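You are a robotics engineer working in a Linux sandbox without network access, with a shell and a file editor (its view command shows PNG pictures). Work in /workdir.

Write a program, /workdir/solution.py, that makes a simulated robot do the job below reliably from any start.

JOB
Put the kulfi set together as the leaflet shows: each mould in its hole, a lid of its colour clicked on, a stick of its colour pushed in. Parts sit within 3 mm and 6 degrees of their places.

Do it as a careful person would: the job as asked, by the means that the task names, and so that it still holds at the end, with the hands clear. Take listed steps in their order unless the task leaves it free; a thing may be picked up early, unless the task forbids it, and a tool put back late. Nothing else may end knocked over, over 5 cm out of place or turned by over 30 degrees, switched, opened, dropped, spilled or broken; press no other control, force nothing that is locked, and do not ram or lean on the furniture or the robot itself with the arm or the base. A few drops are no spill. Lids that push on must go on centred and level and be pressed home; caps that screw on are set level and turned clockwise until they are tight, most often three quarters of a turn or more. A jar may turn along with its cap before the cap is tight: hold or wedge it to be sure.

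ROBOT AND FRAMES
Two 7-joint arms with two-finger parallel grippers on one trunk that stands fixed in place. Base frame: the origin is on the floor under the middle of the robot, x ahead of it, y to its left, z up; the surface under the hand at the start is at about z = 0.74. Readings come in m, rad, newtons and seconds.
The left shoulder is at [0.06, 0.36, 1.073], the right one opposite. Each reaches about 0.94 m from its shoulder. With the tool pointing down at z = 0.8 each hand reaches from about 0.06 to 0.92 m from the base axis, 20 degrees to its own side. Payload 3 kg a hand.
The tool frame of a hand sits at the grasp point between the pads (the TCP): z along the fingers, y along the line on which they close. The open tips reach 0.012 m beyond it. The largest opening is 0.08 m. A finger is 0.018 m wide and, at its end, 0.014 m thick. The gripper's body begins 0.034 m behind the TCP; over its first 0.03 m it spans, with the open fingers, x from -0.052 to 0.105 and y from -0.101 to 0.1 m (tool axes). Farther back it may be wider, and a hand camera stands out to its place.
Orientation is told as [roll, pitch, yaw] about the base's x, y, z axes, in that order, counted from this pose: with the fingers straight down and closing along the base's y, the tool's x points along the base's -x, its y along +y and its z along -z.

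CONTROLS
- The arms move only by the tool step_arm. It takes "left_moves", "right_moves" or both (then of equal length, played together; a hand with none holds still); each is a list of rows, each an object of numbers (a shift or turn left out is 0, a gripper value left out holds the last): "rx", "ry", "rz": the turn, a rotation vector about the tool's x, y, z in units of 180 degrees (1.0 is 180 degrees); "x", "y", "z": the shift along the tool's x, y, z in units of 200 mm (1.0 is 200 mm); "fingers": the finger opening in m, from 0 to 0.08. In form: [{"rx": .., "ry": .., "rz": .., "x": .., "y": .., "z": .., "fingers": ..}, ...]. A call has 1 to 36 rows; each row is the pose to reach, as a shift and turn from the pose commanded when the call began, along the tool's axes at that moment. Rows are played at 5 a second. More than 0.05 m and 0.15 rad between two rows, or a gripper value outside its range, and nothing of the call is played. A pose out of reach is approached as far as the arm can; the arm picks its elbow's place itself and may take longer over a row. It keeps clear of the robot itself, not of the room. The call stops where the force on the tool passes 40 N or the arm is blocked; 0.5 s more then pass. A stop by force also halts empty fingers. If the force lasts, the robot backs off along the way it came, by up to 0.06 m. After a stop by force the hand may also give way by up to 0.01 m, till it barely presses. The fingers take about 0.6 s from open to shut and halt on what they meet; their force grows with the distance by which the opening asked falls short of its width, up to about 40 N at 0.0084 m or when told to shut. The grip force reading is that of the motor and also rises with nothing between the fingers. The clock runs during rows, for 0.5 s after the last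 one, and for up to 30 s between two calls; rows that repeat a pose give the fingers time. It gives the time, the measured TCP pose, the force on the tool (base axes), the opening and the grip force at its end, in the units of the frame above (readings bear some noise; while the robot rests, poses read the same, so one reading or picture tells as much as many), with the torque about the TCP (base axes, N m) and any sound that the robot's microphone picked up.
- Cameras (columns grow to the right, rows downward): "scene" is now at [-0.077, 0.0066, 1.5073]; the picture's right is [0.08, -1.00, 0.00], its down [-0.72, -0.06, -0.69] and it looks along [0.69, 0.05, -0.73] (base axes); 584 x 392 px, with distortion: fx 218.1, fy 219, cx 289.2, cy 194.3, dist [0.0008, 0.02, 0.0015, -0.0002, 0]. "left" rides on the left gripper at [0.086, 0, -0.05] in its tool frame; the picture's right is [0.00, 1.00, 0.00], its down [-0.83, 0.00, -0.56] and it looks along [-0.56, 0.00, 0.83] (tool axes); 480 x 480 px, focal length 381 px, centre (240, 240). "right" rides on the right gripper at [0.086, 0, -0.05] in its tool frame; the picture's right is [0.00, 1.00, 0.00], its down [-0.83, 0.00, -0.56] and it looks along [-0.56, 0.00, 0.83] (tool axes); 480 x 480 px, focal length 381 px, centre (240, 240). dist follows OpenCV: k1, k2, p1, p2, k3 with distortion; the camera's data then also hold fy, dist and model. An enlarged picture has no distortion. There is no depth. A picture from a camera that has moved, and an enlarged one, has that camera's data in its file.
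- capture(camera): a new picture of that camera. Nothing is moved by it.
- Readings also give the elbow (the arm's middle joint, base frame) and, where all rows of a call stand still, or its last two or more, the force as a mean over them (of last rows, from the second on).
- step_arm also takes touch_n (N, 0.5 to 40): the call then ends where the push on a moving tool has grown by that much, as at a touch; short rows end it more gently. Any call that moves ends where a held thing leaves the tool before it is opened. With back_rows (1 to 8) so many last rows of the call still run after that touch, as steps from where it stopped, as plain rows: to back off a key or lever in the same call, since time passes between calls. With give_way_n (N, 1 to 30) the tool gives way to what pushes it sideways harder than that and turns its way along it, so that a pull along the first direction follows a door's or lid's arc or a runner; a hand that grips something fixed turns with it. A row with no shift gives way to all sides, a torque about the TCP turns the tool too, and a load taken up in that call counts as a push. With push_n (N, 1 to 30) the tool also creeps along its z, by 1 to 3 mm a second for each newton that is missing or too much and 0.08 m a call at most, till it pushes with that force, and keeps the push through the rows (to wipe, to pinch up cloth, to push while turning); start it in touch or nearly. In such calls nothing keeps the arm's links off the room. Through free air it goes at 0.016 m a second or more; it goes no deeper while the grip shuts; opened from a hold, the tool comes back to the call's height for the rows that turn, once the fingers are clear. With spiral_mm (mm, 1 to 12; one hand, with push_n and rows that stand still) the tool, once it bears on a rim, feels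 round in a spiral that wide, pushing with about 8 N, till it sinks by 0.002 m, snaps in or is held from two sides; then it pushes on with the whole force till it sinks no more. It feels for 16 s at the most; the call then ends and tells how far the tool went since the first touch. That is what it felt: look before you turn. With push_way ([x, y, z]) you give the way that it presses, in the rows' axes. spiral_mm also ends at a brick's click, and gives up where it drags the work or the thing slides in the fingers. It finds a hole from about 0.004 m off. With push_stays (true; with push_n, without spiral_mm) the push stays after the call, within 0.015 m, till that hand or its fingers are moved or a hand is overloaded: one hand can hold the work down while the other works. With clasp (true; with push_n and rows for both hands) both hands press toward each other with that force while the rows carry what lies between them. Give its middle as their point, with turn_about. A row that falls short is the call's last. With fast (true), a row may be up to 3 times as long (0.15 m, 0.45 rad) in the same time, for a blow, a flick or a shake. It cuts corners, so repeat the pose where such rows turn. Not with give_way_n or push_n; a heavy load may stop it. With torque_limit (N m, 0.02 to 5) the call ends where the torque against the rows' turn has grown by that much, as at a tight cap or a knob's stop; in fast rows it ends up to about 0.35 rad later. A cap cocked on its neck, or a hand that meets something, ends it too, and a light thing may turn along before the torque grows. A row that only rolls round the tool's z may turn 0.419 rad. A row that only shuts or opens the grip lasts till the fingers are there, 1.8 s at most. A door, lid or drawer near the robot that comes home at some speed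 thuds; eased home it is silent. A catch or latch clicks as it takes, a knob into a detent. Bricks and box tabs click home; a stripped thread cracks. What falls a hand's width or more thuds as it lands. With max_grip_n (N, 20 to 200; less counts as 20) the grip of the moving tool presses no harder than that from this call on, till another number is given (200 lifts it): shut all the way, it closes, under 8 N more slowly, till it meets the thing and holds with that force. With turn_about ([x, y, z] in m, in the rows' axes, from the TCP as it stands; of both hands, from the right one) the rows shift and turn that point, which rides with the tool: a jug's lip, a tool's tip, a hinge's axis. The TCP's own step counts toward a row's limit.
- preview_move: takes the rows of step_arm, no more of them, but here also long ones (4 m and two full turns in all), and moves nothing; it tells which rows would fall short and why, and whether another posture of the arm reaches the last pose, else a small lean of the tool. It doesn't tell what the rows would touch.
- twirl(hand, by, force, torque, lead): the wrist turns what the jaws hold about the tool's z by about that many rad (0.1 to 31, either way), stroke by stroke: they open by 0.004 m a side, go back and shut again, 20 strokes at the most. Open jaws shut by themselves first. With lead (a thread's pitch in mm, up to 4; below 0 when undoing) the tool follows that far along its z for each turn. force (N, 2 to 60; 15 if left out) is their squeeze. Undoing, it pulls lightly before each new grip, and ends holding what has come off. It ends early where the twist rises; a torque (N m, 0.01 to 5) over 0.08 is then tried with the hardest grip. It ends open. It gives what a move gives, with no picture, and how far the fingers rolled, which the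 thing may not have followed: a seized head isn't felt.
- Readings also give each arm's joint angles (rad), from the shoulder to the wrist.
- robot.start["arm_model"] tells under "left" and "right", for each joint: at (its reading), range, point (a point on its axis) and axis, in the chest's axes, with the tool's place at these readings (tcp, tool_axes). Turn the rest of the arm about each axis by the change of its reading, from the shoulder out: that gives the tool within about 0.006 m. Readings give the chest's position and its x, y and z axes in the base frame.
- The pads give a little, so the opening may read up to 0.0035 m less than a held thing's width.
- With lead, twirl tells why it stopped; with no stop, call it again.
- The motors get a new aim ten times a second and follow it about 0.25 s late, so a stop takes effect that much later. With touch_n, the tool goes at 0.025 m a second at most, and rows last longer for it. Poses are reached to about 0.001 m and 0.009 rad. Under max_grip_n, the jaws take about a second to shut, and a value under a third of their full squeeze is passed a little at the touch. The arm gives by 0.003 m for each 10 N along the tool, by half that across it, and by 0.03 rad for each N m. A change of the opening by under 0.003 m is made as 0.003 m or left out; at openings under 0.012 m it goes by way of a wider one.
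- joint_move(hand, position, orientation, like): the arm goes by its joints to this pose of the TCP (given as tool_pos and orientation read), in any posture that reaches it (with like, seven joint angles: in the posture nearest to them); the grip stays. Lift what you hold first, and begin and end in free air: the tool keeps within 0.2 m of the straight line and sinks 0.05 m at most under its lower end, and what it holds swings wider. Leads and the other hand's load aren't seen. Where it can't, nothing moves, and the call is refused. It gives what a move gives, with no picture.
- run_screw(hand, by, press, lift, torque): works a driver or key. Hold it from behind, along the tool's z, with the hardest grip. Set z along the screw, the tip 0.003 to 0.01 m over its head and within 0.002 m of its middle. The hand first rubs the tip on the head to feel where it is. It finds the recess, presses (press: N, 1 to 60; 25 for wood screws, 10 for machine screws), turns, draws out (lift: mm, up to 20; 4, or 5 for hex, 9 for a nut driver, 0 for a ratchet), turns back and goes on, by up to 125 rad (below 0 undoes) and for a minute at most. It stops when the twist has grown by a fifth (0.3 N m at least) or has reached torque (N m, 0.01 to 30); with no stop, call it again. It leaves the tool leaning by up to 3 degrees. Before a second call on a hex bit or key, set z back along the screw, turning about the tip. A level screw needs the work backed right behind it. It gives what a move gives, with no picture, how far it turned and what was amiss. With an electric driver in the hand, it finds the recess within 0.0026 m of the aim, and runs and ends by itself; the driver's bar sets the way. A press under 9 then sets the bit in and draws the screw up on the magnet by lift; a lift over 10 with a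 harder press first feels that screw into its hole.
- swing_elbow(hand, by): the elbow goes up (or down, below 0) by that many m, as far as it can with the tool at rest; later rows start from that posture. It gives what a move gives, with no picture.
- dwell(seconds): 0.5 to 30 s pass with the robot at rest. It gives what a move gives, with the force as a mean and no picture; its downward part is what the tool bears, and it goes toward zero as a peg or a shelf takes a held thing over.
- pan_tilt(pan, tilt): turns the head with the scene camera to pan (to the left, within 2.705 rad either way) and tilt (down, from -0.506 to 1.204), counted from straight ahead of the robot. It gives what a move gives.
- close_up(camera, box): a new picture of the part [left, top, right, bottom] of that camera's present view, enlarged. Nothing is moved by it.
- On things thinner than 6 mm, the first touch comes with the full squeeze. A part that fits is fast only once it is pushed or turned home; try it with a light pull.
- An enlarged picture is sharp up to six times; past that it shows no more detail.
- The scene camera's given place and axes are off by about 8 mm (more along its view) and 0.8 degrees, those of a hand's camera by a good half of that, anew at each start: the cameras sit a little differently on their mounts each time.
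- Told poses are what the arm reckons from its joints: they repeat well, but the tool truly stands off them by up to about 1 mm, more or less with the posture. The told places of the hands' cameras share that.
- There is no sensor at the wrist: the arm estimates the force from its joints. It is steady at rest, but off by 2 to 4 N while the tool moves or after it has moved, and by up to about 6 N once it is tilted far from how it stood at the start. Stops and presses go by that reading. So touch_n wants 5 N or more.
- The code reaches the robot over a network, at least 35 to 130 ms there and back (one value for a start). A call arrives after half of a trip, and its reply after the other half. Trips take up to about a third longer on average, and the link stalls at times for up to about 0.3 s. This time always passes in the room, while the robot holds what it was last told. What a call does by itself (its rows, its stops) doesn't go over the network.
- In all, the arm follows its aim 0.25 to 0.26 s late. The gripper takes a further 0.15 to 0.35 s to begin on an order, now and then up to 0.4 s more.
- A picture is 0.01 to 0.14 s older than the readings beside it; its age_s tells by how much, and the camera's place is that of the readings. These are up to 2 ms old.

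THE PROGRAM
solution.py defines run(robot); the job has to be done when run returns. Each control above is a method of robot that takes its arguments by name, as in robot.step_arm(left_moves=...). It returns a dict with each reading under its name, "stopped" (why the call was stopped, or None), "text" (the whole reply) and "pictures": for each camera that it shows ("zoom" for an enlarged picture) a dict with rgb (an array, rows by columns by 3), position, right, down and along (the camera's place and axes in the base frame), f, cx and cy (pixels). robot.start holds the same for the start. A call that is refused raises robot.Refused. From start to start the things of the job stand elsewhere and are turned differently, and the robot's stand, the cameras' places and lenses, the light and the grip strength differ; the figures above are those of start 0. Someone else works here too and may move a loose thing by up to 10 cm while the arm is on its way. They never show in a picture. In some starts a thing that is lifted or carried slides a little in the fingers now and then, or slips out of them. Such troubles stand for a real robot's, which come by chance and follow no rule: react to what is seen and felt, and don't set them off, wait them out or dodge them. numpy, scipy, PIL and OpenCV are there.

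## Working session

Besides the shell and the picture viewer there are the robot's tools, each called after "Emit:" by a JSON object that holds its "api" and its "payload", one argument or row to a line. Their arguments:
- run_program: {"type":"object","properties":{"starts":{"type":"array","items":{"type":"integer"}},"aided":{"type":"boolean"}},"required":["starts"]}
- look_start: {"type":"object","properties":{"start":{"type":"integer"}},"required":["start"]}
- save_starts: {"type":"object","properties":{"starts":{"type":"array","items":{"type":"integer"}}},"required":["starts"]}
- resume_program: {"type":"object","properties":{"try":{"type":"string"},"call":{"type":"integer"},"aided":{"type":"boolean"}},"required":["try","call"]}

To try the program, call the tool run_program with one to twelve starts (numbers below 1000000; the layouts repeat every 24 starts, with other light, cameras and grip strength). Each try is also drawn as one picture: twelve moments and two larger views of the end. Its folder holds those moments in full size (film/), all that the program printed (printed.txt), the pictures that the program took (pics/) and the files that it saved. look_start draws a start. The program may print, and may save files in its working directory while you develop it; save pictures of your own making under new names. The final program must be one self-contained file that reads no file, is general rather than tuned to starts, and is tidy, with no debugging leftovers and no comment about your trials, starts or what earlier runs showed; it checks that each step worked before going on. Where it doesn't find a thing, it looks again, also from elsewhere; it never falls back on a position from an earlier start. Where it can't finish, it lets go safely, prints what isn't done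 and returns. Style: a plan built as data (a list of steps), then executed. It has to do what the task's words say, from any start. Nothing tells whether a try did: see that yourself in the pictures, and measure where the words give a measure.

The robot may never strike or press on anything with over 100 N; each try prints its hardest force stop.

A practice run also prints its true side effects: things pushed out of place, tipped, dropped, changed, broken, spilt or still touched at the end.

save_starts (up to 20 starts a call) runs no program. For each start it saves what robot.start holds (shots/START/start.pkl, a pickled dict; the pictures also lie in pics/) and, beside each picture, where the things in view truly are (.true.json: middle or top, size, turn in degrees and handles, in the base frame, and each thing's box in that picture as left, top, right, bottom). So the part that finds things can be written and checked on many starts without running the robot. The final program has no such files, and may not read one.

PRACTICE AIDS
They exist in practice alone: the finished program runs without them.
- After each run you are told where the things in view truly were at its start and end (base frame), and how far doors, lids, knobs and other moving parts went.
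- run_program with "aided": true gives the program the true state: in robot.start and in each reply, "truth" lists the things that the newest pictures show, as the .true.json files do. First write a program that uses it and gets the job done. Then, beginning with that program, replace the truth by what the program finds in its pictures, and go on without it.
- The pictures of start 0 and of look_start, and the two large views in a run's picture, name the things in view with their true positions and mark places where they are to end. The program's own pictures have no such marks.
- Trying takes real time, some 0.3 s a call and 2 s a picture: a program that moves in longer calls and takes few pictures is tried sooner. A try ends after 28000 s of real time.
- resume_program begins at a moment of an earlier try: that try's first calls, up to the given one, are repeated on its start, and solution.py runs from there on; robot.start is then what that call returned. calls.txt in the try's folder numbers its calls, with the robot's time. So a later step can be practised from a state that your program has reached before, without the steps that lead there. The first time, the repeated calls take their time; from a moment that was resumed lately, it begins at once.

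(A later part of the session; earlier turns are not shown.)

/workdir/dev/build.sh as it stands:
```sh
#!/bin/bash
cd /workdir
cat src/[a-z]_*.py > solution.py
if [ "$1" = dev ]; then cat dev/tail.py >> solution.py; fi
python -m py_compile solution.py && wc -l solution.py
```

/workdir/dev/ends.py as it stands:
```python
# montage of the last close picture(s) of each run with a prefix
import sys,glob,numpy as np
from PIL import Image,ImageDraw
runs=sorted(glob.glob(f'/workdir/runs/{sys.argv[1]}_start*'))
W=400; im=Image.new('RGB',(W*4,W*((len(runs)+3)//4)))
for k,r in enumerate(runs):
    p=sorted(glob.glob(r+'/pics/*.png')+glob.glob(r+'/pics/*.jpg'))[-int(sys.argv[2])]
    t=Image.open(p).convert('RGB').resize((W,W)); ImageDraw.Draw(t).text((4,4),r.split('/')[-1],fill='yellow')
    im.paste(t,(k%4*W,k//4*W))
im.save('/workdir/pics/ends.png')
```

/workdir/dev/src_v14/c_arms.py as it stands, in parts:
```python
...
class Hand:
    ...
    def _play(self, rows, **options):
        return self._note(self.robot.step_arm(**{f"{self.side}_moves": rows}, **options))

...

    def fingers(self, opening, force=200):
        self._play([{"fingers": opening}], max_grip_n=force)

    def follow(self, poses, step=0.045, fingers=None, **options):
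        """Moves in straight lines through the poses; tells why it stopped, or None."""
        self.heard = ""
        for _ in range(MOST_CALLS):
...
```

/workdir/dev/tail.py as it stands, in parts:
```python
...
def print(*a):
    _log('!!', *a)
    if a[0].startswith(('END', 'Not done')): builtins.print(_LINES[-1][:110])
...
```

```bash
cd /workdir && python - <<'EOF'
p='src/c_arms.py'
s=open(p).read()
a='''    def fingers(self, opening, force=200):
        self._play([{"fingers": opening}], max_grip_n=force)
'''
b='''    def fingers(self, opening, force=200):
        """Sets the opening; a stop by force halts the fingers, so they then get the order once more."""
        for _ in range(2):
            if not self._play([{"fingers": opening}], max_grip_n=force):
                break
'''
assert s.count(a)==1
open(p,'w').write(s.replace(a,b))
EOF
dev/build.sh && cp solution.py dev/solution_v15.py && rm -rf dev/src_v15 && cp -r src dev/src_v15 && diff dev/solution_v14.py solution.py; cat src/f_run.py
```

```text
2075 solution.py
1023c1023,1026
<         self._play([{"fingers": opening}], max_grip_n=force)
---
>         """Sets the opening; a stop by force halts the fingers, so they then get the order once more."""
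>         for _ in range(2):
>             if not self._play([{"fingers": opening}], max_grip_n=force):
>                 break
# ---------------------------------------------------------------- the plan

ATTEMPTS = 10   # at each step


@dataclass
class Step:
    text: str
    action: callable
    part: tuple = ()      # the kind and colour of the part that it fits
    row: int = 0          # of the stand; the leaflet has a picture for each row and kind
    needed: bool = True   # else the job goes on if it fails
    done: bool = False
    failures: int = 0

    def is_done(self, job):
        return self.part in job.home if self.part else self.done or (self.failures >= ATTEMPTS and not self.needed)


def make_plan(colours):
    """The leaflet's steps: moulds, lids, sticks; of each the far row, then the near one, from the right."""
    rows = colours[2::-1], colours[:2:-1]
    return [Step("draw the stand into reach", Job.draw_stand_near, needed=False),
            Step("clear the room round the stand", Job.clear_stand, needed=False),
            *[Step(f"fit the {colour} {kind}", Job.assemble, (kind, colour), row)
              for kind in KINDS for row in (0, 1) for colour in rows[row]],
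            Step("check the finished set", Job.check_set)]


def next_step(job, remaining):
    """The first open step.  A part that gives trouble waits for the rest of its row, in the end for all its kind."""
    first, held = remaining[0], [hand.load.key for hand in job.hands if hand.load]
    alike = [step for step in remaining if step is first or (first.part and step.part[:1] == first.part[:1])]
    return min((step for step in alike if step.failures < ATTEMPTS), default=None,
               key=lambda step: (step.part not in held, step.failures // 6, step.row, step.failures // 3))


def carry_out(job, plan):
    """Does the steps, and does again what has come undone; gives those that stay open."""
    look_again = False
    while True:
        remaining = [step for step in plan if not step.is_done(job)]
        step = remaining and next_step(job, remaining)
        if not step:
            return remaining
        try:
            if look_again:
                job.find_all(job.survey())
                look_again = False
            else:
                step.action(job, *step.part)
                step.done = True
        except (Trouble, job.robot.Refused, np.linalg.LinAlgError, cv2.error) as trouble:
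            print(f"{step.text}: {trouble}")
            step.failures += 1
            job.busy.setbacks.append(job.busy.pose)
            job.busy.mishaps += 1
            look_again = job.spots.size > 0 and (isinstance(trouble, Moved) or step.failures > 1)


def run(robot):
    job = Job(robot)
    remaining = carry_out(job, [Step("find the set and read the leaflet", Job.learn_table)])
    remaining = remaining or carry_out(job, make_plan(job.colours))
    remaining += carry_out(job, [Step("let go and take the hands away", Job.withdraw)])
    print("Not done: " + "; ".join(step.text for step in remaining) if remaining else "The kulfi set is put together.")
```

Emit:
{"api": "run_program", "payload": {
  "starts": [260,261,262,263,264,265,266,267,268,269,270,271],
  "aided": false
}}

```text
start 260: the program ran to its end; ended at 855 s after 451 calls; force stops 1, the hardest at 40 N; side effects: none; picture: runs/072_start260/film.png
truly, at the start (base frame, m): kulfi stand middle [0.742, 0.069, 0.765], turned 160.0 degrees; red mould middle [0.688, 0.232, 0.78], turned 34.0 degrees; red stick middle [0.548, 0.08, 0.791], turned -95.0 degrees; yellow mould middle [0.655, 0.312, 0.78], turned -161.0 degrees; yellow stick middle [0.559, 0.214, 0.791], turned -95.0 degrees; green mould middle [0.851, 0.351, 0.78], turned 137.0 degrees; green stick middle [0.544, 0.035, 0.791], turned -95.0 degrees; blue mould middle [0.62, 0.46, 0.78], turned 83.0 degrees; blue stick middle [0.552, 0.124, 0.791], turned -95.0 degrees; pink mould middle [0.489, 0.323, 0.78], turned 179.0 degrees; pink stick middle [0.541, -0.01, 0.791], turned -95.0 degrees; purple mould middle [0.459, 0.185, 0.78], turned -148.0 degrees; purple stick middle [0.555, 0.169, 0.791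], turned -95.0 degrees; red lid middle [0.834, -0.202, 0.749], turned -151.0 degrees; yellow lid middle [0.81, -0.11, 0.749], turned 137.0 degrees; green lid middle [0.5, -0.199, 0.749], turned 172.0 degrees
truly, at the end (base frame, m): kulfi stand middle [0.697, 0.024, 0.765], turned 110.0 degrees; red mould middle [0.706, 0.101, 0.788], turned 23.0 degrees; red stick middle [0.706, 0.101, 0.826], turned -84.0 degrees; yellow mould middle [0.73, 0.036, 0.788], turned 179.0 degrees; yellow stick middle [0.731, 0.035, 0.826], turned -105.0 degrees; green mould middle [0.753, -0.031, 0.788], turned 119.0 degrees; green stick middle [0.754, -0.031, 0.826], turned -93.0 degrees; blue mould middle [0.64, 0.077, 0.788], turned 18.0 degrees; blue stick middle [0.64, 0.077, 0.826], turned -96.0 degrees; pink mould middle [0.664, 0.012, 0.788], turned 118.0 degrees; pink stick middle [0.664, 0.012, 0.826], turned -94.0 degrees; purple mould middle [0.688, -0.055, 0.788], turned 152.0 degrees; purple stick middle [0.688, -0.055, 0.826], turned -106.0 degrees; red lid middle [0.706, 0.101, 0.829], turned -124.0 degrees; yellow lid middle [0.73, 0.035, 0.829], turned 156.0 degrees; green lid middle [0.753, -0.031, 0.829], turned 174.0 degrees
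The kulfi set is put together.

start 261: the program ran to its end; ended at 1066 s after 564 calls; force stops 0; side effects: none; picture: runs/072_start261/film.png
truly, at the start (base frame, m): kulfi stand middle [0.826, 0.119, 0.765], turned -6.0 degrees; red mould middle [0.601, 0.44, 0.78], turned 107.0 degrees; red stick middle [0.621, 0.191, 0.791], turned -87.0 degrees; yellow mould middle [0.785, 0.295, 0.78], turned 136.0 degrees; yellow stick middle [0.613, 0.326, 0.791], turned -87.0 degrees; green mould middle [0.678, 0.51, 0.78], turned 107.0 degrees; green stick middle [0.623, 0.146, 0.791], turned -87.0 degrees; blue mould middle [0.888, 0.278, 0.78], turned -178.0 degrees; blue stick middle [0.618, 0.236, 0.791], turned -87.0 degrees; pink mould middle [0.907, 0.416, 0.78], turned 166.0 degrees; pink stick middle [0.625, 0.102, 0.791], turned -87.0 degrees; purple mould middle [0.701, 0.432, 0.78], turned 159.0 degrees; purple stick middle [0.616, 0.281, 0.791], turned -87.0 degrees; red lid middle [0.647, -0.183, 0.749], turned 94.0 degrees; yellow lid middle [0.676, -0.084, 0.749], turned 68.0 degrees; green lid middle [0.64, 0.014, 0.749], turned 121.0 degrees
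truly, at the end (base frame, m): kulfi stand middle [0.72, -0.018, 0.765], turned 68.0 degrees; red mould middle [0.779, 0.032, 0.788], turned 86.0 degrees; red stick middle [0.779, 0.032, 0.826], turned -78.0 degrees; yellow mould middle [0.752, -0.032, 0.788], turned 127.0 degrees; yellow stick middle [0.753, -0.032, 0.826], turned -68.0 degrees; green mould middle [0.727, -0.096, 0.788], turned 97.0 degrees; green stick middle [0.727, -0.096, 0.826], turned -107.0 degrees; blue mould middle [0.714, 0.06, 0.788], turned 123.0 degrees; blue stick middle [0.715, 0.06, 0.826], turned -97.0 degrees; pink mould middle [0.687, -0.006, 0.788], turned -170.0 degrees; pink stick middle [0.687, -0.006, 0.826], turned -97.0 degrees; purple mould middle [0.662, -0.07, 0.788], turned 129.0 degrees; purple stick middle [0.662, -0.07, 0.826], turned -118.0 degrees; red lid middle [0.779, 0.032, 0.829], turned 65.0 degrees; yellow lid middle [0.752, -0.032, 0.829], turned 87.0 degrees; green lid middle [0.727, -0.096, 0.829], turned 74.0 degrees
draw the stand into reach: the white stand is not where it was
The kulfi set is put together.

start 262: the program ran to its end; ended at 810 s after 431 calls; force stops 0; side effects: none; picture: runs/072_start262/film.png
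truly, at the start (base frame, m): kulfi stand middle [0.752, -0.053, 0.765], turned -148.0 degrees; red mould middle [0.524, 0.272, 0.78], turned -116.0 degrees; red stick middle [0.502, -0.085, 0.791], turned -94.0 degrees; yellow mould middle [0.742, 0.103, 0.78], turned 11.0 degrees; yellow stick middle [0.511, 0.05, 0.791], turned -94.0 degrees; green mould middle [0.737, 0.176, 0.78], turned 44.0 degrees; green stick middle [0.499, -0.13, 0.791], turned -94.0 degrees; blue mould middle [0.613, 0.172, 0.78], turned -111.0 degrees; blue stick middle [0.505, -0.04, 0.791], turned -94.0 degrees; pink mould middle [0.503, 0.198, 0.78], turned 14.0 degrees; pink stick middle [0.497, -0.175, 0.791], turned -94.0 degrees; purple mould middle [0.625, 0.335, 0.78], turned -143.0 degrees; purple stick middle [0.508, 0.005, 0.791], turned -94.0 degrees; red lid middle [0.721, -0.39, 0.749], turned -168.0 degrees; yellow lid middle [0.55, -0.379, 0.749], turned 55.0 degrees; green lid middle [0.697, -0.23, 0.749], turned 44.0 degrees
truly, at the end (base frame, m): kulfi stand middle [0.677, -0.052, 0.765], turned -139.0 degrees; red mould middle [0.753, -0.032, 0.788], turned -135.0 degrees; red stick middle [0.753, -0.032, 0.826], turned -103.0 degrees; yellow mould middle [0.701, -0.077, 0.788], turned 1.0 degrees; yellow stick middle [0.701, -0.077, 0.826], turned -114.0 degrees; green mould middle [0.647, -0.124, 0.788], turned 22.0 degrees; green stick middle [0.647, -0.125, 0.826], turned -84.0 degrees; blue mould middle [0.706, 0.021, 0.788], turned -120.0 degrees; blue stick middle [0.707, 0.021, 0.826], turned -94.0 degrees; pink mould middle [0.654, -0.025, 0.788], turned -7.0 degrees; pink stick middle [0.655, -0.025, 0.826], turned -73.0 degrees; purple mould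 middle [0.601, -0.072, 0.788], turned -172.0 degrees; purple stick middle [0.601, -0.072, 0.826], turned -94.0 degrees; red lid middle [0.753, -0.032, 0.829], turned -127.0 degrees; yellow lid middle [0.701, -0.077, 0.829], turned 95.0 degrees; green lid middle [0.647, -0.124, 0.829], turned 41.0 degrees
The kulfi set is put together.

start 263: the program ran to its end; ended at 802 s after 440 calls; force stops 0; side effects: none; picture: runs/072_start263/film.png
truly, at the start (base frame, m): kulfi stand middle [0.787, 0.004, 0.765], turned 16.0 degrees; red mould middle [0.667, 0.161, 0.78], turned 39.0 degrees; red stick middle [0.579, -0.024, 0.791], turned -90.0 degrees; yellow mould middle [0.861, 0.182, 0.78], turned 32.0 degrees; yellow stick middle [0.579, 0.111, 0.791], turned -90.0 degrees; green mould middle [0.54, 0.282, 0.78], turned 95.0 degrees; green stick middle [0.579, -0.069, 0.791], turned -90.0 degrees; blue mould middle [0.627, 0.265, 0.78], turned -93.0 degrees; blue stick middle [0.579, 0.021, 0.791], turned -90.0 degrees; pink mould middle [0.799, 0.317, 0.78], turned 112.0 degrees; pink stick middle [0.579, -0.114, 0.791], turned -90.0 degrees; purple mould middle [0.65, 0.359, 0.78], turned -74.0 degrees; purple stick middle [0.579, 0.066, 0.791], turned -90.0 degrees; red lid middle [0.601, -0.207, 0.749], turned -71.0 degrees; yellow lid middle [0.865, -0.393, 0.749], turned -119.0 degrees; green lid middle [0.835, -0.256, 0.749], turned 151.0 degrees
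truly, at the end (base frame, m): kulfi stand middle [0.713, 0.004, 0.765], turned 96.0 degrees; red mould middle [0.742, 0.077, 0.788], turned 64.0 degrees; red stick middle [0.742, 0.077, 0.826], turned -79.0 degrees; yellow mould middle [0.748, 0.008, 0.788], turned -18.0 degrees; yellow stick middle [0.749, 0.007, 0.826], turned -91.0 degrees; green mould middle [0.754, -0.062, 0.788], turned 97.0 degrees; green stick middle [0.754, -0.063, 0.826], turned -90.0 degrees; blue mould middle [0.672, 0.071, 0.788], turned -84.0 degrees; blue stick middle [0.672, 0.07, 0.826], turned -91.0 degrees; pink mould middle [0.679, 0.001, 0.788], turned 113.0 degrees; pink stick middle [0.679, 0.001, 0.826], turned -79.0 degrees; purple mould middle [0.685, -0.069, 0.788], turned -70.0 degrees; purple stick middle [0.686, -0.069, 0.826], turned -101.0 degrees; red lid middle [0.742, 0.077, 0.829], turned -56.0 degrees; yellow lid middle [0.748, 0.008, 0.829], turned -77.0 degrees; green lid middle [0.754, -0.062, 0.829], turned -166.0 degrees
The kulfi set is put together.

start 264: the program ran to its end; ended at 941 s after 487 calls; force stops 0; side effects: none; picture: runs/072_start264/film.png
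truly, at the start (base frame, m): kulfi stand middle [0.727, 0.124, 0.765], turned 165.0 degrees; red mould middle [0.816, 0.291, 0.78], turned -116.0 degrees; red stick middle [0.501, 0.108, 0.791], turned -86.0 degrees; yellow mould middle [0.625, 0.464, 0.78], turned -18.0 degrees; yellow stick middle [0.49, 0.242, 0.791], turned -86.0 degrees; green mould middle [0.551, 0.481, 0.78], turned -22.0 degrees; green stick middle [0.504, 0.063, 0.791], turned -86.0 degrees; blue mould middle [0.726, 0.268, 0.78], turned 44.0 degrees; blue stick middle [0.497, 0.153, 0.791], turned -86.0 degrees; pink mould middle [0.567, 0.326, 0.78], turned 30.0 degrees; pink stick middle [0.508, 0.018, 0.791], turned -86.0 degrees; purple mould middle [0.779, 0.382, 0.78], turned -51.0 degrees; purple stick middle [0.494, 0.197, 0.791], turned -86.0 degrees; red lid middle [0.65, -0.173, 0.749], turned -175.0 degrees; yellow lid middle [0.502, -0.179, 0.749], turned -103.0 degrees; green lid middle [0.781, -0.273, 0.749], turned 92.0 degrees
truly, at the end (base frame, m): kulfi stand middle [0.668, 0.064, 0.765], turned 126.0 degrees; red mould middle [0.656, 0.142, 0.788], turned -136.0 degrees; red stick middle [0.656, 0.142, 0.826], turned -75.0 degrees; yellow mould middle [0.697, 0.085, 0.788], turned -57.0 degrees; yellow stick middle [0.697, 0.085, 0.826], turned -96.0 degrees; green mould middle [0.737, 0.028, 0.788], turned -61.0 degrees; green stick middle [0.738, 0.028, 0.826], turned -76.0 degrees; blue mould middle [0.598, 0.1, 0.788], turned 3.0 degrees; blue stick middle [0.599, 0.1, 0.826], turned -86.0 degrees; pink mould middle [0.64, 0.044, 0.788], turned 12.0 degrees; pink stick middle [0.64, 0.044, 0.826], turned -76.0 degrees; purple mould middle [0.68, -0.012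, 0.788], turned -104.0 degrees; purple stick middle [0.681, -0.013, 0.826], turned -95.0 degrees; red lid middle [0.656, 0.142, 0.829], turned -121.0 degrees; yellow lid middle [0.697, 0.085, 0.829], turned -103.0 degrees; green lid middle [0.737, 0.028, 0.829], turned 123.0 degrees
fit the red lid: the red lid is not where it was
The kulfi set is put together.

start 265: the program ran to its end; ended at 793 s after 432 calls; force stops 0; side effects: none; picture: runs/072_start265/film.png
truly, at the start (base frame, m): kulfi stand middle [0.806, 0.02, 0.765], turned 165.0 degrees; red mould middle [0.67, 0.276, 0.78], turned -94.0 degrees; red stick middle [0.575, -0.042, 0.791], turned -98.0 degrees; yellow mould middle [0.649, 0.208, 0.78], turned -179.0 degrees; yellow stick middle [0.595, 0.091, 0.791], turned -98.0 degrees; green mould middle [0.765, 0.189, 0.78], turned 177.0 degrees; green stick middle [0.569, -0.087, 0.791], turned -98.0 degrees; blue mould middle [0.832, 0.336, 0.78], turned -3.0 degrees; blue stick middle [0.582, 0.002, 0.791], turned -98.0 degrees; pink mould middle [0.749, 0.368, 0.78], turned 34.0 degrees; pink stick middle [0.563, -0.131, 0.791], turned -98.0 degrees; purple mould middle [0.568, 0.277, 0.78], turned -96.0 degrees; purple stick middle [0.588, 0.047, 0.791], turned -98.0 degrees; red lid middle [0.897, -0.198, 0.749], turned 156.0 degrees; yellow lid middle [0.928, -0.325, 0.749], turned 140.0 degrees; green lid middle [0.679, -0.141, 0.749], turned -96.0 degrees
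truly, at the end (base frame, m): kulfi stand middle [0.718, 0.005, 0.765], turned -104.0 degrees; red mould middle [0.769, 0.064, 0.788], turned -115.0 degrees; red stick middle [0.769, 0.064, 0.826], turned -88.0 degrees; yellow mould middle [0.751, -0.004, 0.788], turned 170.0 degrees; yellow stick middle [0.751, -0.004, 0.826], turned -108.0 degrees; green mould middle [0.735, -0.072, 0.788], turned 178.0 degrees; green stick middle [0.735, -0.072, 0.826], turned -99.0 degrees; blue mould middle [0.701, 0.081, 0.788], turned -14.0 degrees; blue stick middle [0.701, 0.08, 0.826], turned -118.0 degrees; pink mould middle [0.684, 0.013, 0.788], turned 3.0 degrees; pink stick middle [0.684, 0.013, 0.826], turned -78.0 degrees; purple mould middle [0.667, -0.054, 0.788], turned -112.0 degrees; purple stick middle [0.667, -0.055, 0.826], turned -99.0 degrees; red lid middle [0.769, 0.064, 0.829], turned 176.0 degrees; yellow lid middle [0.751, -0.004, 0.829], turned 168.0 degrees; green lid middle [0.735, -0.072, 0.829], turned -145.0 degrees
The kulfi set is put together.

start 266: the program ran to its end; ended at 844 s after 460 calls; force stops 0; side effects: none; picture: runs/072_start266/film.png
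truly, at the start (base frame, m): kulfi stand middle [0.789, 0.127, 0.765], turned 97.0 degrees; red mould middle [0.663, 0.267, 0.78], turned -75.0 degrees; red stick middle [0.549, 0.012, 0.791], turned -90.0 degrees; yellow mould middle [0.614, 0.424, 0.78], turned -17.0 degrees; yellow stick middle [0.549, 0.147, 0.791], turned -90.0 degrees; green mould middle [0.616, 0.137, 0.78], turned 178.0 degrees; green stick middle [0.549, -0.033, 0.791], turned -90.0 degrees; blue mould middle [0.549, 0.293, 0.78], turned -52.0 degrees; blue stick middle [0.549, 0.057, 0.791], turned -90.0 degrees; pink mould middle [0.477, 0.078, 0.78], turned -174.0 degrees; pink stick middle [0.549, -0.078, 0.791], turned -90.0 degrees; purple mould middle [0.76, 0.3, 0.78], turned 7.0 degrees; purple stick middle [0.549, 0.102, 0.791], turned -90.0 degrees; red lid middle [0.666, -0.162, 0.749], turned -94.0 degrees; yellow lid middle [0.64, -0.237, 0.749], turned -98.0 degrees; green lid middle [0.861, -0.396, 0.749], turned 40.0 degrees
truly, at the end (base frame, m): kulfi stand middle [0.684, -0.008, 0.765], turned 77.0 degrees; red mould middle [0.734, 0.052, 0.788], turned -95.0 degrees; red stick middle [0.735, 0.052, 0.826], turned -80.0 degrees; yellow mould middle [0.718, -0.017, 0.788], turned -49.0 degrees; yellow stick middle [0.718, -0.017, 0.826], turned -90.0 degrees; green mould middle [0.702, -0.084, 0.788], turned 79.0 degrees; green stick middle [0.702, -0.084, 0.826], turned -99.0 degrees; blue mould middle [0.667, 0.068, 0.788], turned -61.0 degrees; blue stick middle [0.666, 0.068, 0.826], turned -80.0 degrees; pink mould middle [0.65, 0.0, 0.788], turned 148.0 degrees; pink stick middle [0.65, 0.0, 0.826], turned -69.0 degrees; purple mould middle [0.635, -0.069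, 0.788], turned -3.0 degrees; purple stick middle [0.635, -0.069, 0.826], turned -101.0 degrees; red lid middle [0.734, 0.052, 0.829], turned -134.0 degrees; yellow lid middle [0.718, -0.017, 0.829], turned -119.0 degrees; green lid middle [0.702, -0.084, 0.829], turned 83.0 degrees
The kulfi set is put together.

start 267: the program ran to its end; ended at 777 s after 429 calls; force stops 0; side effects: none; picture: runs/072_start267/film.png
truly, at the start (base frame, m): kulfi stand middle [0.728, 0.043, 0.765], turned -23.0 degrees; red mould middle [0.721, 0.248, 0.78], turned -168.0 degrees; red stick middle [0.507, -0.035, 0.791], turned -98.0 degrees; yellow mould middle [0.642, 0.313, 0.78], turned -106.0 degrees; yellow stick middle [0.525, 0.099, 0.791], turned -98.0 degrees; green mould middle [0.847, 0.2, 0.78], turned -176.0 degrees; green stick middle [0.501, -0.08, 0.791], turned -98.0 degrees; blue mould middle [0.657, 0.449, 0.78], turned -99.0 degrees; blue stick middle [0.513, 0.01, 0.791], turned -98.0 degrees; pink mould middle [0.672, -0.131, 0.78], turned 97.0 degrees; pink stick middle [0.494, -0.124, 0.791], turned -98.0 degrees; purple mould middle [0.578, 0.193, 0.78], turned 86.0 degrees; purple stick middle [0.519, 0.054, 0.791], turned -98.0 degrees; red lid middle [0.848, -0.289, 0.749], turned 84.0 degrees; yellow lid middle [0.777, -0.143, 0.749], turned 131.0 degrees; green lid middle [0.61, -0.249, 0.749], turned 89.0 degrees
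truly, at the end (base frame, m): kulfi stand middle [0.683, 0.042, 0.765], turned -64.0 degrees; red mould middle [0.683, 0.12, 0.788], turned 172.0 degrees; red stick middle [0.683, 0.12, 0.826], turned -77.0 degrees; yellow mould middle [0.714, 0.057, 0.788], turned -122.0 degrees; yellow stick middle [0.714, 0.056, 0.826], turned -98.0 degrees; green mould middle [0.745, -0.005, 0.788], turned 142.0 degrees; green stick middle [0.746, -0.006, 0.826], turned -87.0 degrees; blue mould middle [0.62, 0.09, 0.788], turned -163.0 degrees; blue stick middle [0.621, 0.09, 0.826], turned -98.0 degrees; pink mould middle [0.651, 0.026, 0.788], turned 107.0 degrees; pink stick middle [0.652, 0.027, 0.826], turned -88.0 degrees; purple mould middle [0.682, -0.037, 0.788], turned 64.0 degrees; purple stick middle [0.682, -0.037, 0.826], turned -98.0 degrees; red lid middle [0.683, 0.12, 0.829], turned 125.0 degrees; yellow lid middle [0.714, 0.057, 0.829], turned 115.0 degrees; green lid middle [0.745, -0.005, 0.829], turned 98.0 degrees
The kulfi set is put together.

start 268: the program ran to its end; ended at 809 s after 429 calls; force stops 0; side effects: none; picture: runs/072_start268/film.png
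truly, at the start (base frame, m): kulfi stand middle [0.705, 0.05, 0.765], turned -90.0 degrees; red mould middle [0.796, 0.372, 0.78], turned -68.0 degrees; red stick middle [0.531, 0.008, 0.791], turned -109.0 degrees; yellow mould middle [0.668, 0.274, 0.78], turned -4.0 degrees; yellow stick middle [0.576, 0.136, 0.791], turned -109.0 degrees; green mould middle [0.653, 0.432, 0.78], turned -40.0 degrees; green stick middle [0.517, -0.034, 0.791], turned -109.0 degrees; blue mould middle [0.546, 0.369, 0.78], turned -64.0 degrees; blue stick middle [0.546, 0.051, 0.791], turned -109.0 degrees; pink mould middle [0.91, 0.274, 0.78], turned 68.0 degrees; pink stick middle [0.502, -0.076, 0.791], turned -109.0 degrees; purple mould middle [0.51, 0.26, 0.78], turned 171.0 degrees; purple stick middle [0.561, 0.093, 0.791], turned -109.0 degrees; red lid middle [0.737, -0.137, 0.749], turned -47.0 degrees; yellow lid middle [0.539, -0.293, 0.749], turned -8.0 degrees; green lid middle [0.52, -0.184, 0.749], turned -142.0 degrees
truly, at the end (base frame, m): kulfi stand middle [0.677, 0.021, 0.765], turned -100.0 degrees; red mould middle [0.724, 0.084, 0.788], turned -101.0 degrees; red stick middle [0.724, 0.084, 0.826], turned -99.0 degrees; yellow mould middle [0.712, 0.015, 0.788], turned -25.0 degrees; yellow stick middle [0.712, 0.014, 0.826], turned -110.0 degrees; green mould middle [0.699, -0.054, 0.788], turned -80.0 degrees; green stick middle [0.699, -0.054, 0.826], turned -99.0 degrees; blue mould middle [0.654, 0.096, 0.788], turned -85.0 degrees; blue stick middle [0.654, 0.096, 0.826], turned -110.0 degrees; pink mould middle [0.642, 0.027, 0.788], turned -19.0 degrees; pink stick middle [0.641, 0.027, 0.826], turned -90.0 degrees; purple mould middle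 [0.63, -0.042, 0.788], turned 171.0 degrees; purple stick middle [0.63, -0.042, 0.826], turned -119.0 degrees; red lid middle [0.724, 0.084, 0.829], turned -90.0 degrees; yellow lid middle [0.712, 0.015, 0.829], turned -18.0 degrees; green lid middle [0.699, -0.054, 0.829], turned -92.0 degrees
The kulfi set is put together.

start 269: the program ran to its end; ended at 860 s after 463 calls; force stops 0; side effects: none; picture: runs/072_start269/film.png
truly, at the start (base frame, m): kulfi stand middle [0.698, 0.034, 0.765], turned -160.0 degrees; red mould middle [0.663, 0.209, 0.78], turned -96.0 degrees; red stick middle [0.506, -0.028, 0.791], turned -93.0 degrees; yellow mould middle [0.52, 0.183, 0.78], turned 174.0 degrees; yellow stick middle [0.514, 0.107, 0.791], turned -93.0 degrees; green mould middle [0.489, 0.271, 0.78], turned 167.0 degrees; green stick middle [0.504, -0.073, 0.791], turned -93.0 degrees; blue mould middle [0.733, 0.313, 0.78], turned 76.0 degrees; blue stick middle [0.509, 0.017, 0.791], turned -93.0 degrees; pink mould middle [0.593, 0.378, 0.78], turned 99.0 degrees; pink stick middle [0.502, -0.118, 0.791], turned -93.0 degrees; purple mould middle [0.785, 0.216, 0.78], turned -19.0 degrees; purple stick middle [0.511, 0.062, 0.791], turned -93.0 degrees; red lid middle [0.718, -0.135, 0.749], turned -105.0 degrees; yellow lid middle [0.677, -0.272, 0.749], turned 120.0 degrees; green lid middle [0.61, -0.138, 0.749], turned 88.0 degrees
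truly, at the end (base frame, m): kulfi stand middle [0.667, 0.018, 0.765], turned -180.0 degrees; red mould middle [0.738, -0.017, 0.788], turned -82.0 degrees; red stick middle [0.738, -0.017, 0.826], turned -80.0 degrees; yellow mould middle [0.667, -0.018, 0.788], turned -164.0 degrees; yellow stick middle [0.667, -0.018, 0.826], turned -104.0 degrees; green mould middle [0.598, -0.017, 0.788], turned 128.0 degrees; green stick middle [0.599, -0.017, 0.826], turned -84.0 degrees; blue mould middle [0.737, 0.052, 0.788], turned 77.0 degrees; blue stick middle [0.738, 0.052, 0.826], turned -133.0 degrees; pink mould middle [0.667, 0.052, 0.788], turned 89.0 degrees; pink stick middle [0.667, 0.052, 0.826], turned -73.0 degrees; purple mould middle [0.597, 0.053, 0.788], turned -27.0 degrees; purple stick middle [0.596, 0.053, 0.826], turned -83.0 degrees; red lid middle [0.738, -0.017, 0.829], turned -126.0 degrees; yellow lid middle [0.667, -0.018, 0.829], turned 114.0 degrees; green lid middle [0.598, -0.017, 0.829], turned 17.0 degrees
fit the green mould: the green mould is not where it was
The kulfi set is put together.

start 270: the program ran to its end; ended at 812 s after 449 calls; force stops 0; side effects: none; picture: runs/072_start270/film.png
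truly, at the start (base frame, m): kulfi stand middle [0.792, -0.05, 0.765], turned 82.0 degrees; red mould middle [0.568, 0.315, 0.78], turned -6.0 degrees; red stick middle [0.514, 0.086, 0.791], turned -87.0 degrees; yellow mould middle [0.691, 0.296, 0.78], turned -30.0 degrees; yellow stick middle [0.508, 0.221, 0.791], turned -87.0 degrees; green mould middle [0.833, 0.11, 0.78], turned -171.0 degrees; green stick middle [0.516, 0.042, 0.791], turned -87.0 degrees; blue mould middle [0.688, 0.194, 0.78], turned 62.0 degrees; blue stick middle [0.512, 0.131, 0.791], turned -87.0 degrees; pink mould middle [0.644, 0.389, 0.78], turned 163.0 degrees; pink stick middle [0.519, -0.003, 0.791], turned -87.0 degrees; purple mould middle [0.567, 0.436, 0.78], turned 155.0 degrees; purple stick middle [0.51, 0.176, 0.791], turned -87.0 degrees; red lid middle [0.548, -0.335, 0.749], turned 14.0 degrees; yellow lid middle [0.769, -0.357, 0.749], turned 130.0 degrees; green lid middle [0.641, -0.294, 0.749], turned 162.0 degrees
truly, at the end (base frame, m): kulfi stand middle [0.688, -0.004, 0.765], turned 122.0 degrees; red mould middle [0.681, 0.073, 0.788], turned -17.0 degrees; red stick middle [0.681, 0.073, 0.826], turned -77.0 degrees; yellow mould middle [0.718, 0.014, 0.788], turned -54.0 degrees; yellow stick middle [0.718, 0.013, 0.826], turned -97.0 degrees; green mould middle [0.755, -0.045, 0.788], turned 158.0 degrees; green stick middle [0.756, -0.046, 0.826], turned -107.0 degrees; blue mould middle [0.622, 0.036, 0.788], turned 23.0 degrees; blue stick middle [0.622, 0.036, 0.826], turned -87.0 degrees; pink mould middle [0.659, -0.023, 0.788], turned 103.0 degrees; pink stick middle [0.659, -0.023, 0.826], turned -87.0 degrees; purple mould middle [0.696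, -0.082, 0.788], turned 75.0 degrees; purple stick middle [0.696, -0.082, 0.826], turned -98.0 degrees; red lid middle [0.681, 0.073, 0.829], turned 43.0 degrees; yellow lid middle [0.718, 0.014, 0.829], turned 156.0 degrees; green lid middle [0.755, -0.045, 0.829], turned -178.0 degrees
The kulfi set is put together.

start 271: the program ran to its end; ended at 847 s after 473 calls; force stops 0; side effects: none; picture: runs/072_start271/film.png
truly, at the start (base frame, m): kulfi stand middle [0.732, 0.074, 0.765], turned -125.0 degrees; red mould middle [0.554, 0.214, 0.78], turned -79.0 degrees; red stick middle [0.52, -0.02, 0.791], turned -103.0 degrees; yellow mould middle [0.691, 0.346, 0.78], turned -134.0 degrees; yellow stick middle [0.551, 0.112, 0.791], turned -103.0 degrees; green mould middle [0.582, 0.429, 0.78], turned 90.0 degrees; green stick middle [0.51, -0.064, 0.791], turned -103.0 degrees; blue mould middle [0.683, 0.251, 0.78], turned -12.0 degrees; blue stick middle [0.53, 0.024, 0.791], turned -103.0 degrees; pink mould middle [0.494, 0.289, 0.78], turned -40.0 degrees; pink stick middle [0.5, -0.108, 0.791], turned -103.0 degrees; purple mould middle [0.739, 0.501, 0.78], turned -57.0 degrees; purple stick middle [0.541, 0.068, 0.791], turned -103.0 degrees; red lid middle [0.796, -0.263, 0.749], turned 79.0 degrees; yellow lid middle [0.636, -0.14, 0.749], turned 147.0 degrees; green lid middle [0.875, -0.338, 0.749], turned 19.0 degrees
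truly, at the end (base frame, m): kulfi stand middle [0.658, 0.014, 0.765], turned -105.0 degrees; red mould middle [0.71, 0.072, 0.788], turned -87.0 degrees; red stick middle [0.71, 0.072, 0.826], turned -94.0 degrees; yellow mould middle [0.693, 0.005, 0.788], turned 156.0 degrees; yellow stick middle [0.693, 0.005, 0.826], turned -103.0 degrees; green mould middle [0.673, -0.063, 0.788], turned 50.0 degrees; green stick middle [0.673, -0.063, 0.826], turned -93.0 degrees; blue mould middle [0.643, 0.09, 0.788], turned 17.0 degrees; blue stick middle [0.644, 0.09, 0.826], turned -123.0 degrees; pink mould middle [0.624, 0.024, 0.788], turned -55.0 degrees; pink stick middle [0.625, 0.023, 0.826], turned -92.0 degrees; purple mould middle [0.606, -0.045, 0.788], turned -97.0 degrees; purple stick middle [0.606, -0.044, 0.826], turned -105.0 degrees; red lid middle [0.71, 0.072, 0.829], turned 59.0 degrees; yellow lid middle [0.693, 0.005, 0.829], turned 177.0 degrees; green lid middle [0.673, -0.063, 0.829], turned 46.0 degrees
fit the yellow mould: the yellow mould is not where it was
The kulfi set is put together.
```

```bash
cd /workdir && python dev/ends.py 072 3 && grep -n -i "force\|limit" runs/072_start260/calls.txt | grep -v max_grip | head; grep -n -i "40 N\|passed" runs/072_start260/*.txt | head; ls runs/072_start260 | head
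```

```text
calls.txt
film
film.png
pics
printed.txt
solution.py
```

View /workdir/pics/ends.png

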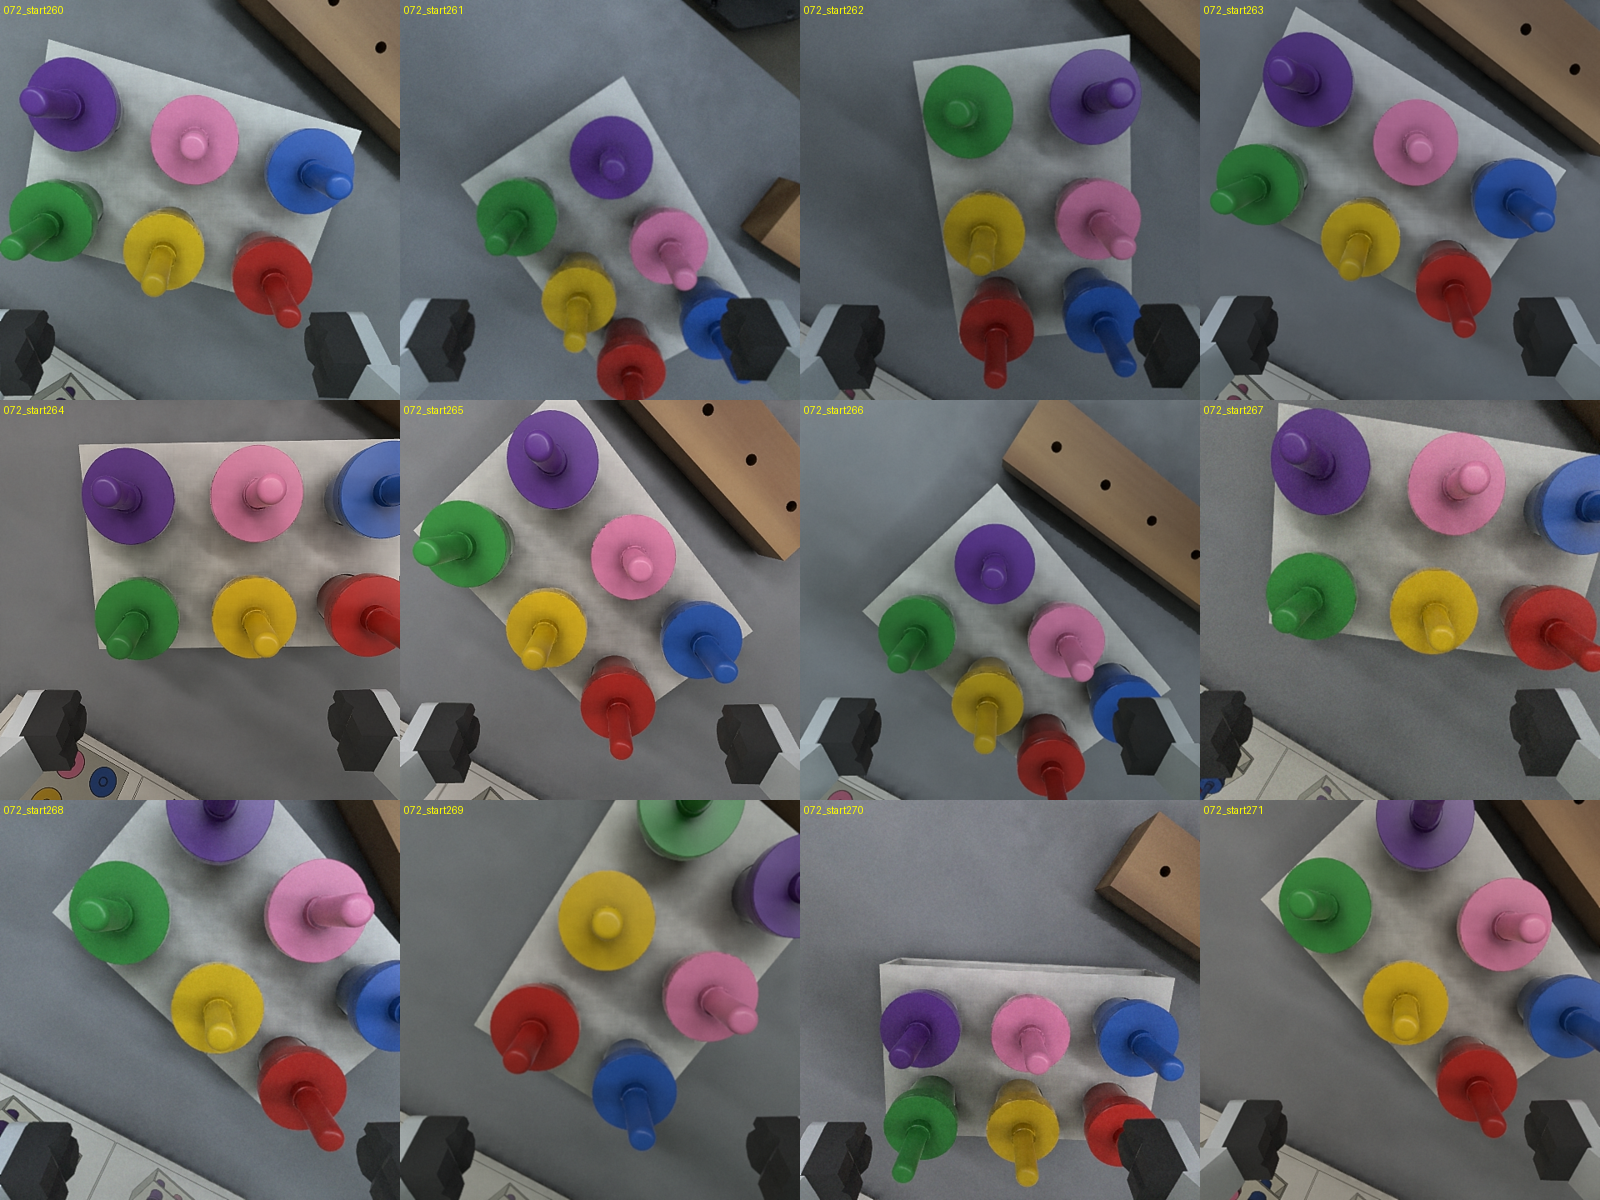

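```bash
cd /workdir && sed -n 1,6p runs/072_start260/calls.txt | cut -c1-220; python - <<'EOF'
import re
L=open('/workdir/runs/072_start260/calls.txt').read().splitlines()
for a,b in zip(L,L[1:]):
    if 'max_grip' in a and 'max_grip' in b:
        print(a[:200]);print(b[:200]);print()
EOF
cat dev/tail.py | head -60
```

```text
1 3.4 s step_arm
2 6.2 s step_arm
3 6.4 s capture
4 9.0 s step_arm
5 9.1 s capture
6 11.2 s step_arm


# ================= dev logging (not in the final program)
import pickle, time, sys
np.set_printoptions(precision=1, suppress=True, linewidth=200)
_T = {}; _S = dict(clock=0, pic=0, depth=0); _VIEWS = []
import builtins
_LINES = []
def _log(*a): _LINES.append(" ".join(map(str, (f"[{_S['clock']:.0f}s p{_S['pic']}]", *a))))
def print(*a):
    _log('!!', *a)
    if a[0].startswith(('END', 'Not done')): builtins.print(_LINES[-1][:110])
def _true(thing):
    return _T.get("kulfi stand" if thing.kind == "stand" else thing.name)
def _err(thing):
    t = _true(thing)
    return "" if t is None else f"err{(thing.middle - t['centre']) * 1e3}"
class _Robot:
    def __init__(s, r): s.r = r; s.start = r.start; s.Refused = r.Refused
    def __getattr__(s, name):
        def call(**kw):
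            o = getattr(s.r, name)(**kw)
            if 'clock' in o: _S['clock'] = o['clock']
            if name == 'capture':
                _S['pic'] += 1; _T.clear()
                for t in o.get('truth') or []: _T[t['name']] = t
            if name == 'step_arm':
                side = 'left' if 'left_moves' in kw else 'right'
                for l in o['text'].split('\n'):
                    if 'out of reach' in l: _log('   SHORT', l[:4], l[l.find('('):], o[side + '_joint angles'], o[side + '_tool_pos'], o[side + '_orientation'])
                if (o['stopped'] or o.get('heard')):
                    st = (o['stopped'] or '')
                    st = 'touch' if 'as much as was asked' in st else st
                    _log('   stop', st, kw.get('touch_n'), 'heard', o.get('heard'), 'z %.4f' % o[side + '_tool_pos'][2], 'F', o[side + '_contact_force'], 'gap', o[side + '_finger_gap'])
            return o
        return call
def _wrap(cls, name, before=None, after=None):
    f = getattr(cls, name)
    def g(*a, **k):
        if before: before(*a, **k)
        r = f(*a, **k)
        if after: after(r, *a, **k)
        return r
    setattr(cls, name, g)
def _ang(axes):
    y, p, r = Rotation.from_matrix(axes @ DOWN).as_euler('ZYX', degrees=True); return f"yaw {y:.0f} tilt {-p:.0f}"
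_wrap(Job, 'pick', before=lambda j, g: _log('PICK', g.load.name, g.hand.side, 'cost %.2f' % g.cost, 'w %.0f' % (g.width * 1e3), 'at', j.parts[g.load.key].foot * 1e3, 'lean %.0f' % np.degrees(j.parts[g.load.key].lean), _ang(g.pose.axes)))
_wrap(Hand, 'unwind', before=lambda h: _log('   unwind', h.side, h.joints))
def _fo(r, h, poses, **k):
    if len(poses) == 3 and k.get('touch_n'): _log('   servo hover', (_S['from'] - poses[0].at) * 1e3, 'end', (h.pose.at - poses[2].at)[:2] * 1e3)
_wrap(Hand, 'follow', before=lambda h, *a, **k: _S.update({'from': h.pose.at}), after=_fo)
_wrap(Job, 'insert', before=lambda j, t: _log(' INSERT cost %.2f' % t.cost, t.goal.foot * 1e3, _ang(t.axes)))
_wrap(Job, 'put_down', before=lambda j, t: _log(' PUT cost %.2f' % t.cost, t.goal.foot * 1e3, 'lean %.0f' % np.degrees(t.goal.lean), _ang(t.axes)))
_wrap(Job, 'let_go', before=lambda j, h: print(' LET GO', h.load.name))
_wrap(Job, 'drag', before=lambda j, d: print(' DRAG', d.touch.load.name, d.touch.hand.side, 'cost %.1f' % d.cost, _ang(d.touch.pose.axes), j.parts[d.touch.load.key].middle * 1e3, 'by', d.shift * 1e3))
_wrap(Job, 'shove', before=lambda j, d: print(' SHOVE', d.touch.hand.side, 'cost %.1f' % d.cost, _ang(d.touch.pose.axes), 'by', d.shift * 1e3))
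_wrap(Job, 'press_from_above', before=lambda j, p: print(' PRESS ABOVE', p.name, p.foot * 1e3))
_wrap(Bench, 'sight', after=lambda r, j, hand, thing, **k: _log('   sight', thing.name, 'sup %.2f' % r.support, 'shift', (r.foot - thing.foot) * 1e3, _err(r)))
def _ml(r, hand, view):
    d = (hand.load.foot - _S['load'].foot) * 1e3
```

```bash
cd /workdir && dev/build.sh dev && cat dev/lg.sh && tail -25 dev/tail.py
```

```text
2170 solution.py
#!/bin/bash
grep -v "sight\|seated\|load sup\|servo\|seat off\|   sup\|LEARNT\|unwind" /workdir/runs/$1*/log.txt | cut -c1-${2:-190}
    r = _fit(things, views, slack, *a, **k)
    if slack is IN_SEAT: _log('   seated sup %.2f' % r[0].support, (r[0].foot - things[0].foot) * 1e3, 'lean %.1f' % np.degrees(r[0].lean))
    return r
_plan_stand = plan_stand
def plan_stand(*a):
    r = _plan_stand(*a); _log('STAND', a[0].foot * 1e3, '%.0f' % np.degrees(a[0].yaw), 'shift', r[0] * 1e3, 'twist %.0f' % np.degrees(r[1]), [p.name for p in r[2]]); return r
_look = Hand.look
def _look2(hand, scene):
    v = _look(hand, scene); _VIEWS.append(dict(n=_S['pic'], side=hand.side, gap=hand.gap, mount=hand.mount.copy(), load=hand.load and vars(hand.load).copy(), truth=dict(_T), things=[vars(t).copy() for t in _S['job'].things()])); return v
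Hand.look = _look2
_make_plan = make_plan
def make_plan(colours):
    j = _S['job']
    _log('LEARNT', colours, [(h.mount * 1e3).round(1).tolist() for h in j.hands]); _log('   sup', [round(float(t.support), 2) for t in j.things()])
    pickle.dump([vars(t) for t in j.things()], open('things.pkl', 'wb'))
    return _make_plan(colours)
_wrap(Bench, '__init__', after=lambda r, j, robot: _S.update(job=j))
_run = run
def run(robot):
    t0 = time.process_time()
    try:
        _run(_Robot(robot))
    finally:
        pickle.dump(_VIEWS, open('views.pkl', 'wb')); print('END cpu %.0f' % (time.process_time() - t0), 'home', len(_S['job'].home))
        open('log.txt', 'w').write("\n".join(_LINES) + "\n")
```

Emit:
{"api": "run_program", "payload": {
  "starts": [260],
  "aided": true
}}

```text
start 260: the program ran to its end; ended at 830 s after 459 calls; force stops 0; side effects: none; picture: runs/073_start260/film.png
truly, at the start (base frame, m): kulfi stand middle [0.742, 0.069, 0.765], turned 160.0 degrees; red mould middle [0.688, 0.232, 0.78], turned 34.0 degrees; red stick middle [0.548, 0.08, 0.791], turned -95.0 degrees; yellow mould middle [0.655, 0.312, 0.78], turned -161.0 degrees; yellow stick middle [0.559, 0.214, 0.791], turned -95.0 degrees; green mould middle [0.851, 0.351, 0.78], turned 137.0 degrees; green stick middle [0.544, 0.035, 0.791], turned -95.0 degrees; blue mould middle [0.62, 0.46, 0.78], turned 83.0 degrees; blue stick middle [0.552, 0.124, 0.791], turned -95.0 degrees; pink mould middle [0.489, 0.323, 0.78], turned 179.0 degrees; pink stick middle [0.541, -0.01, 0.791], turned -95.0 degrees; purple mould middle [0.459, 0.185, 0.78], turned -148.0 degrees; purple stick middle [0.555, 0.169, 0.791], turned -95.0 degrees; red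 lid middle [0.834, -0.202, 0.749], turned -151.0 degrees; yellow lid middle [0.81, -0.11, 0.749], turned 137.0 degrees; green lid middle [0.5, -0.199, 0.749], turned 172.0 degrees
truly, at the end (base frame, m): kulfi stand middle [0.682, 0.025, 0.765], turned 99.0 degrees; red mould middle [0.706, 0.099, 0.788], turned 23.0 degrees; red stick middle [0.707, 0.099, 0.826], turned -84.0 degrees; yellow mould middle [0.717, 0.029, 0.788], turned 178.0 degrees; yellow stick middle [0.717, 0.029, 0.826], turned -105.0 degrees; green mould middle [0.728, -0.039, 0.788], turned 66.0 degrees; green stick middle [0.729, -0.04, 0.826], turned -104.0 degrees; blue mould middle [0.637, 0.088, 0.788], turned 87.0 degrees; blue stick middle [0.638, 0.088, 0.826], turned -95.0 degrees; pink mould middle [0.648, 0.019, 0.788], turned -172.0 degrees; pink stick middle [0.649, 0.018, 0.826], turned -93.0 degrees; purple mould middle [0.658, -0.05, 0.788], turned 141.0 degrees; purple stick middle [0.659, -0.051, 0.826], turned -104.0 degrees; red lid middle [0.706, 0.099, 0.829], turned -134.0 degrees; yellow lid middle [0.717, 0.029, 0.829], turned 146.0 degrees; green lid middle [0.728, -0.039, 0.829], turned 162.0 degrees
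[830s p170] !! END cpu 142 home 18
```

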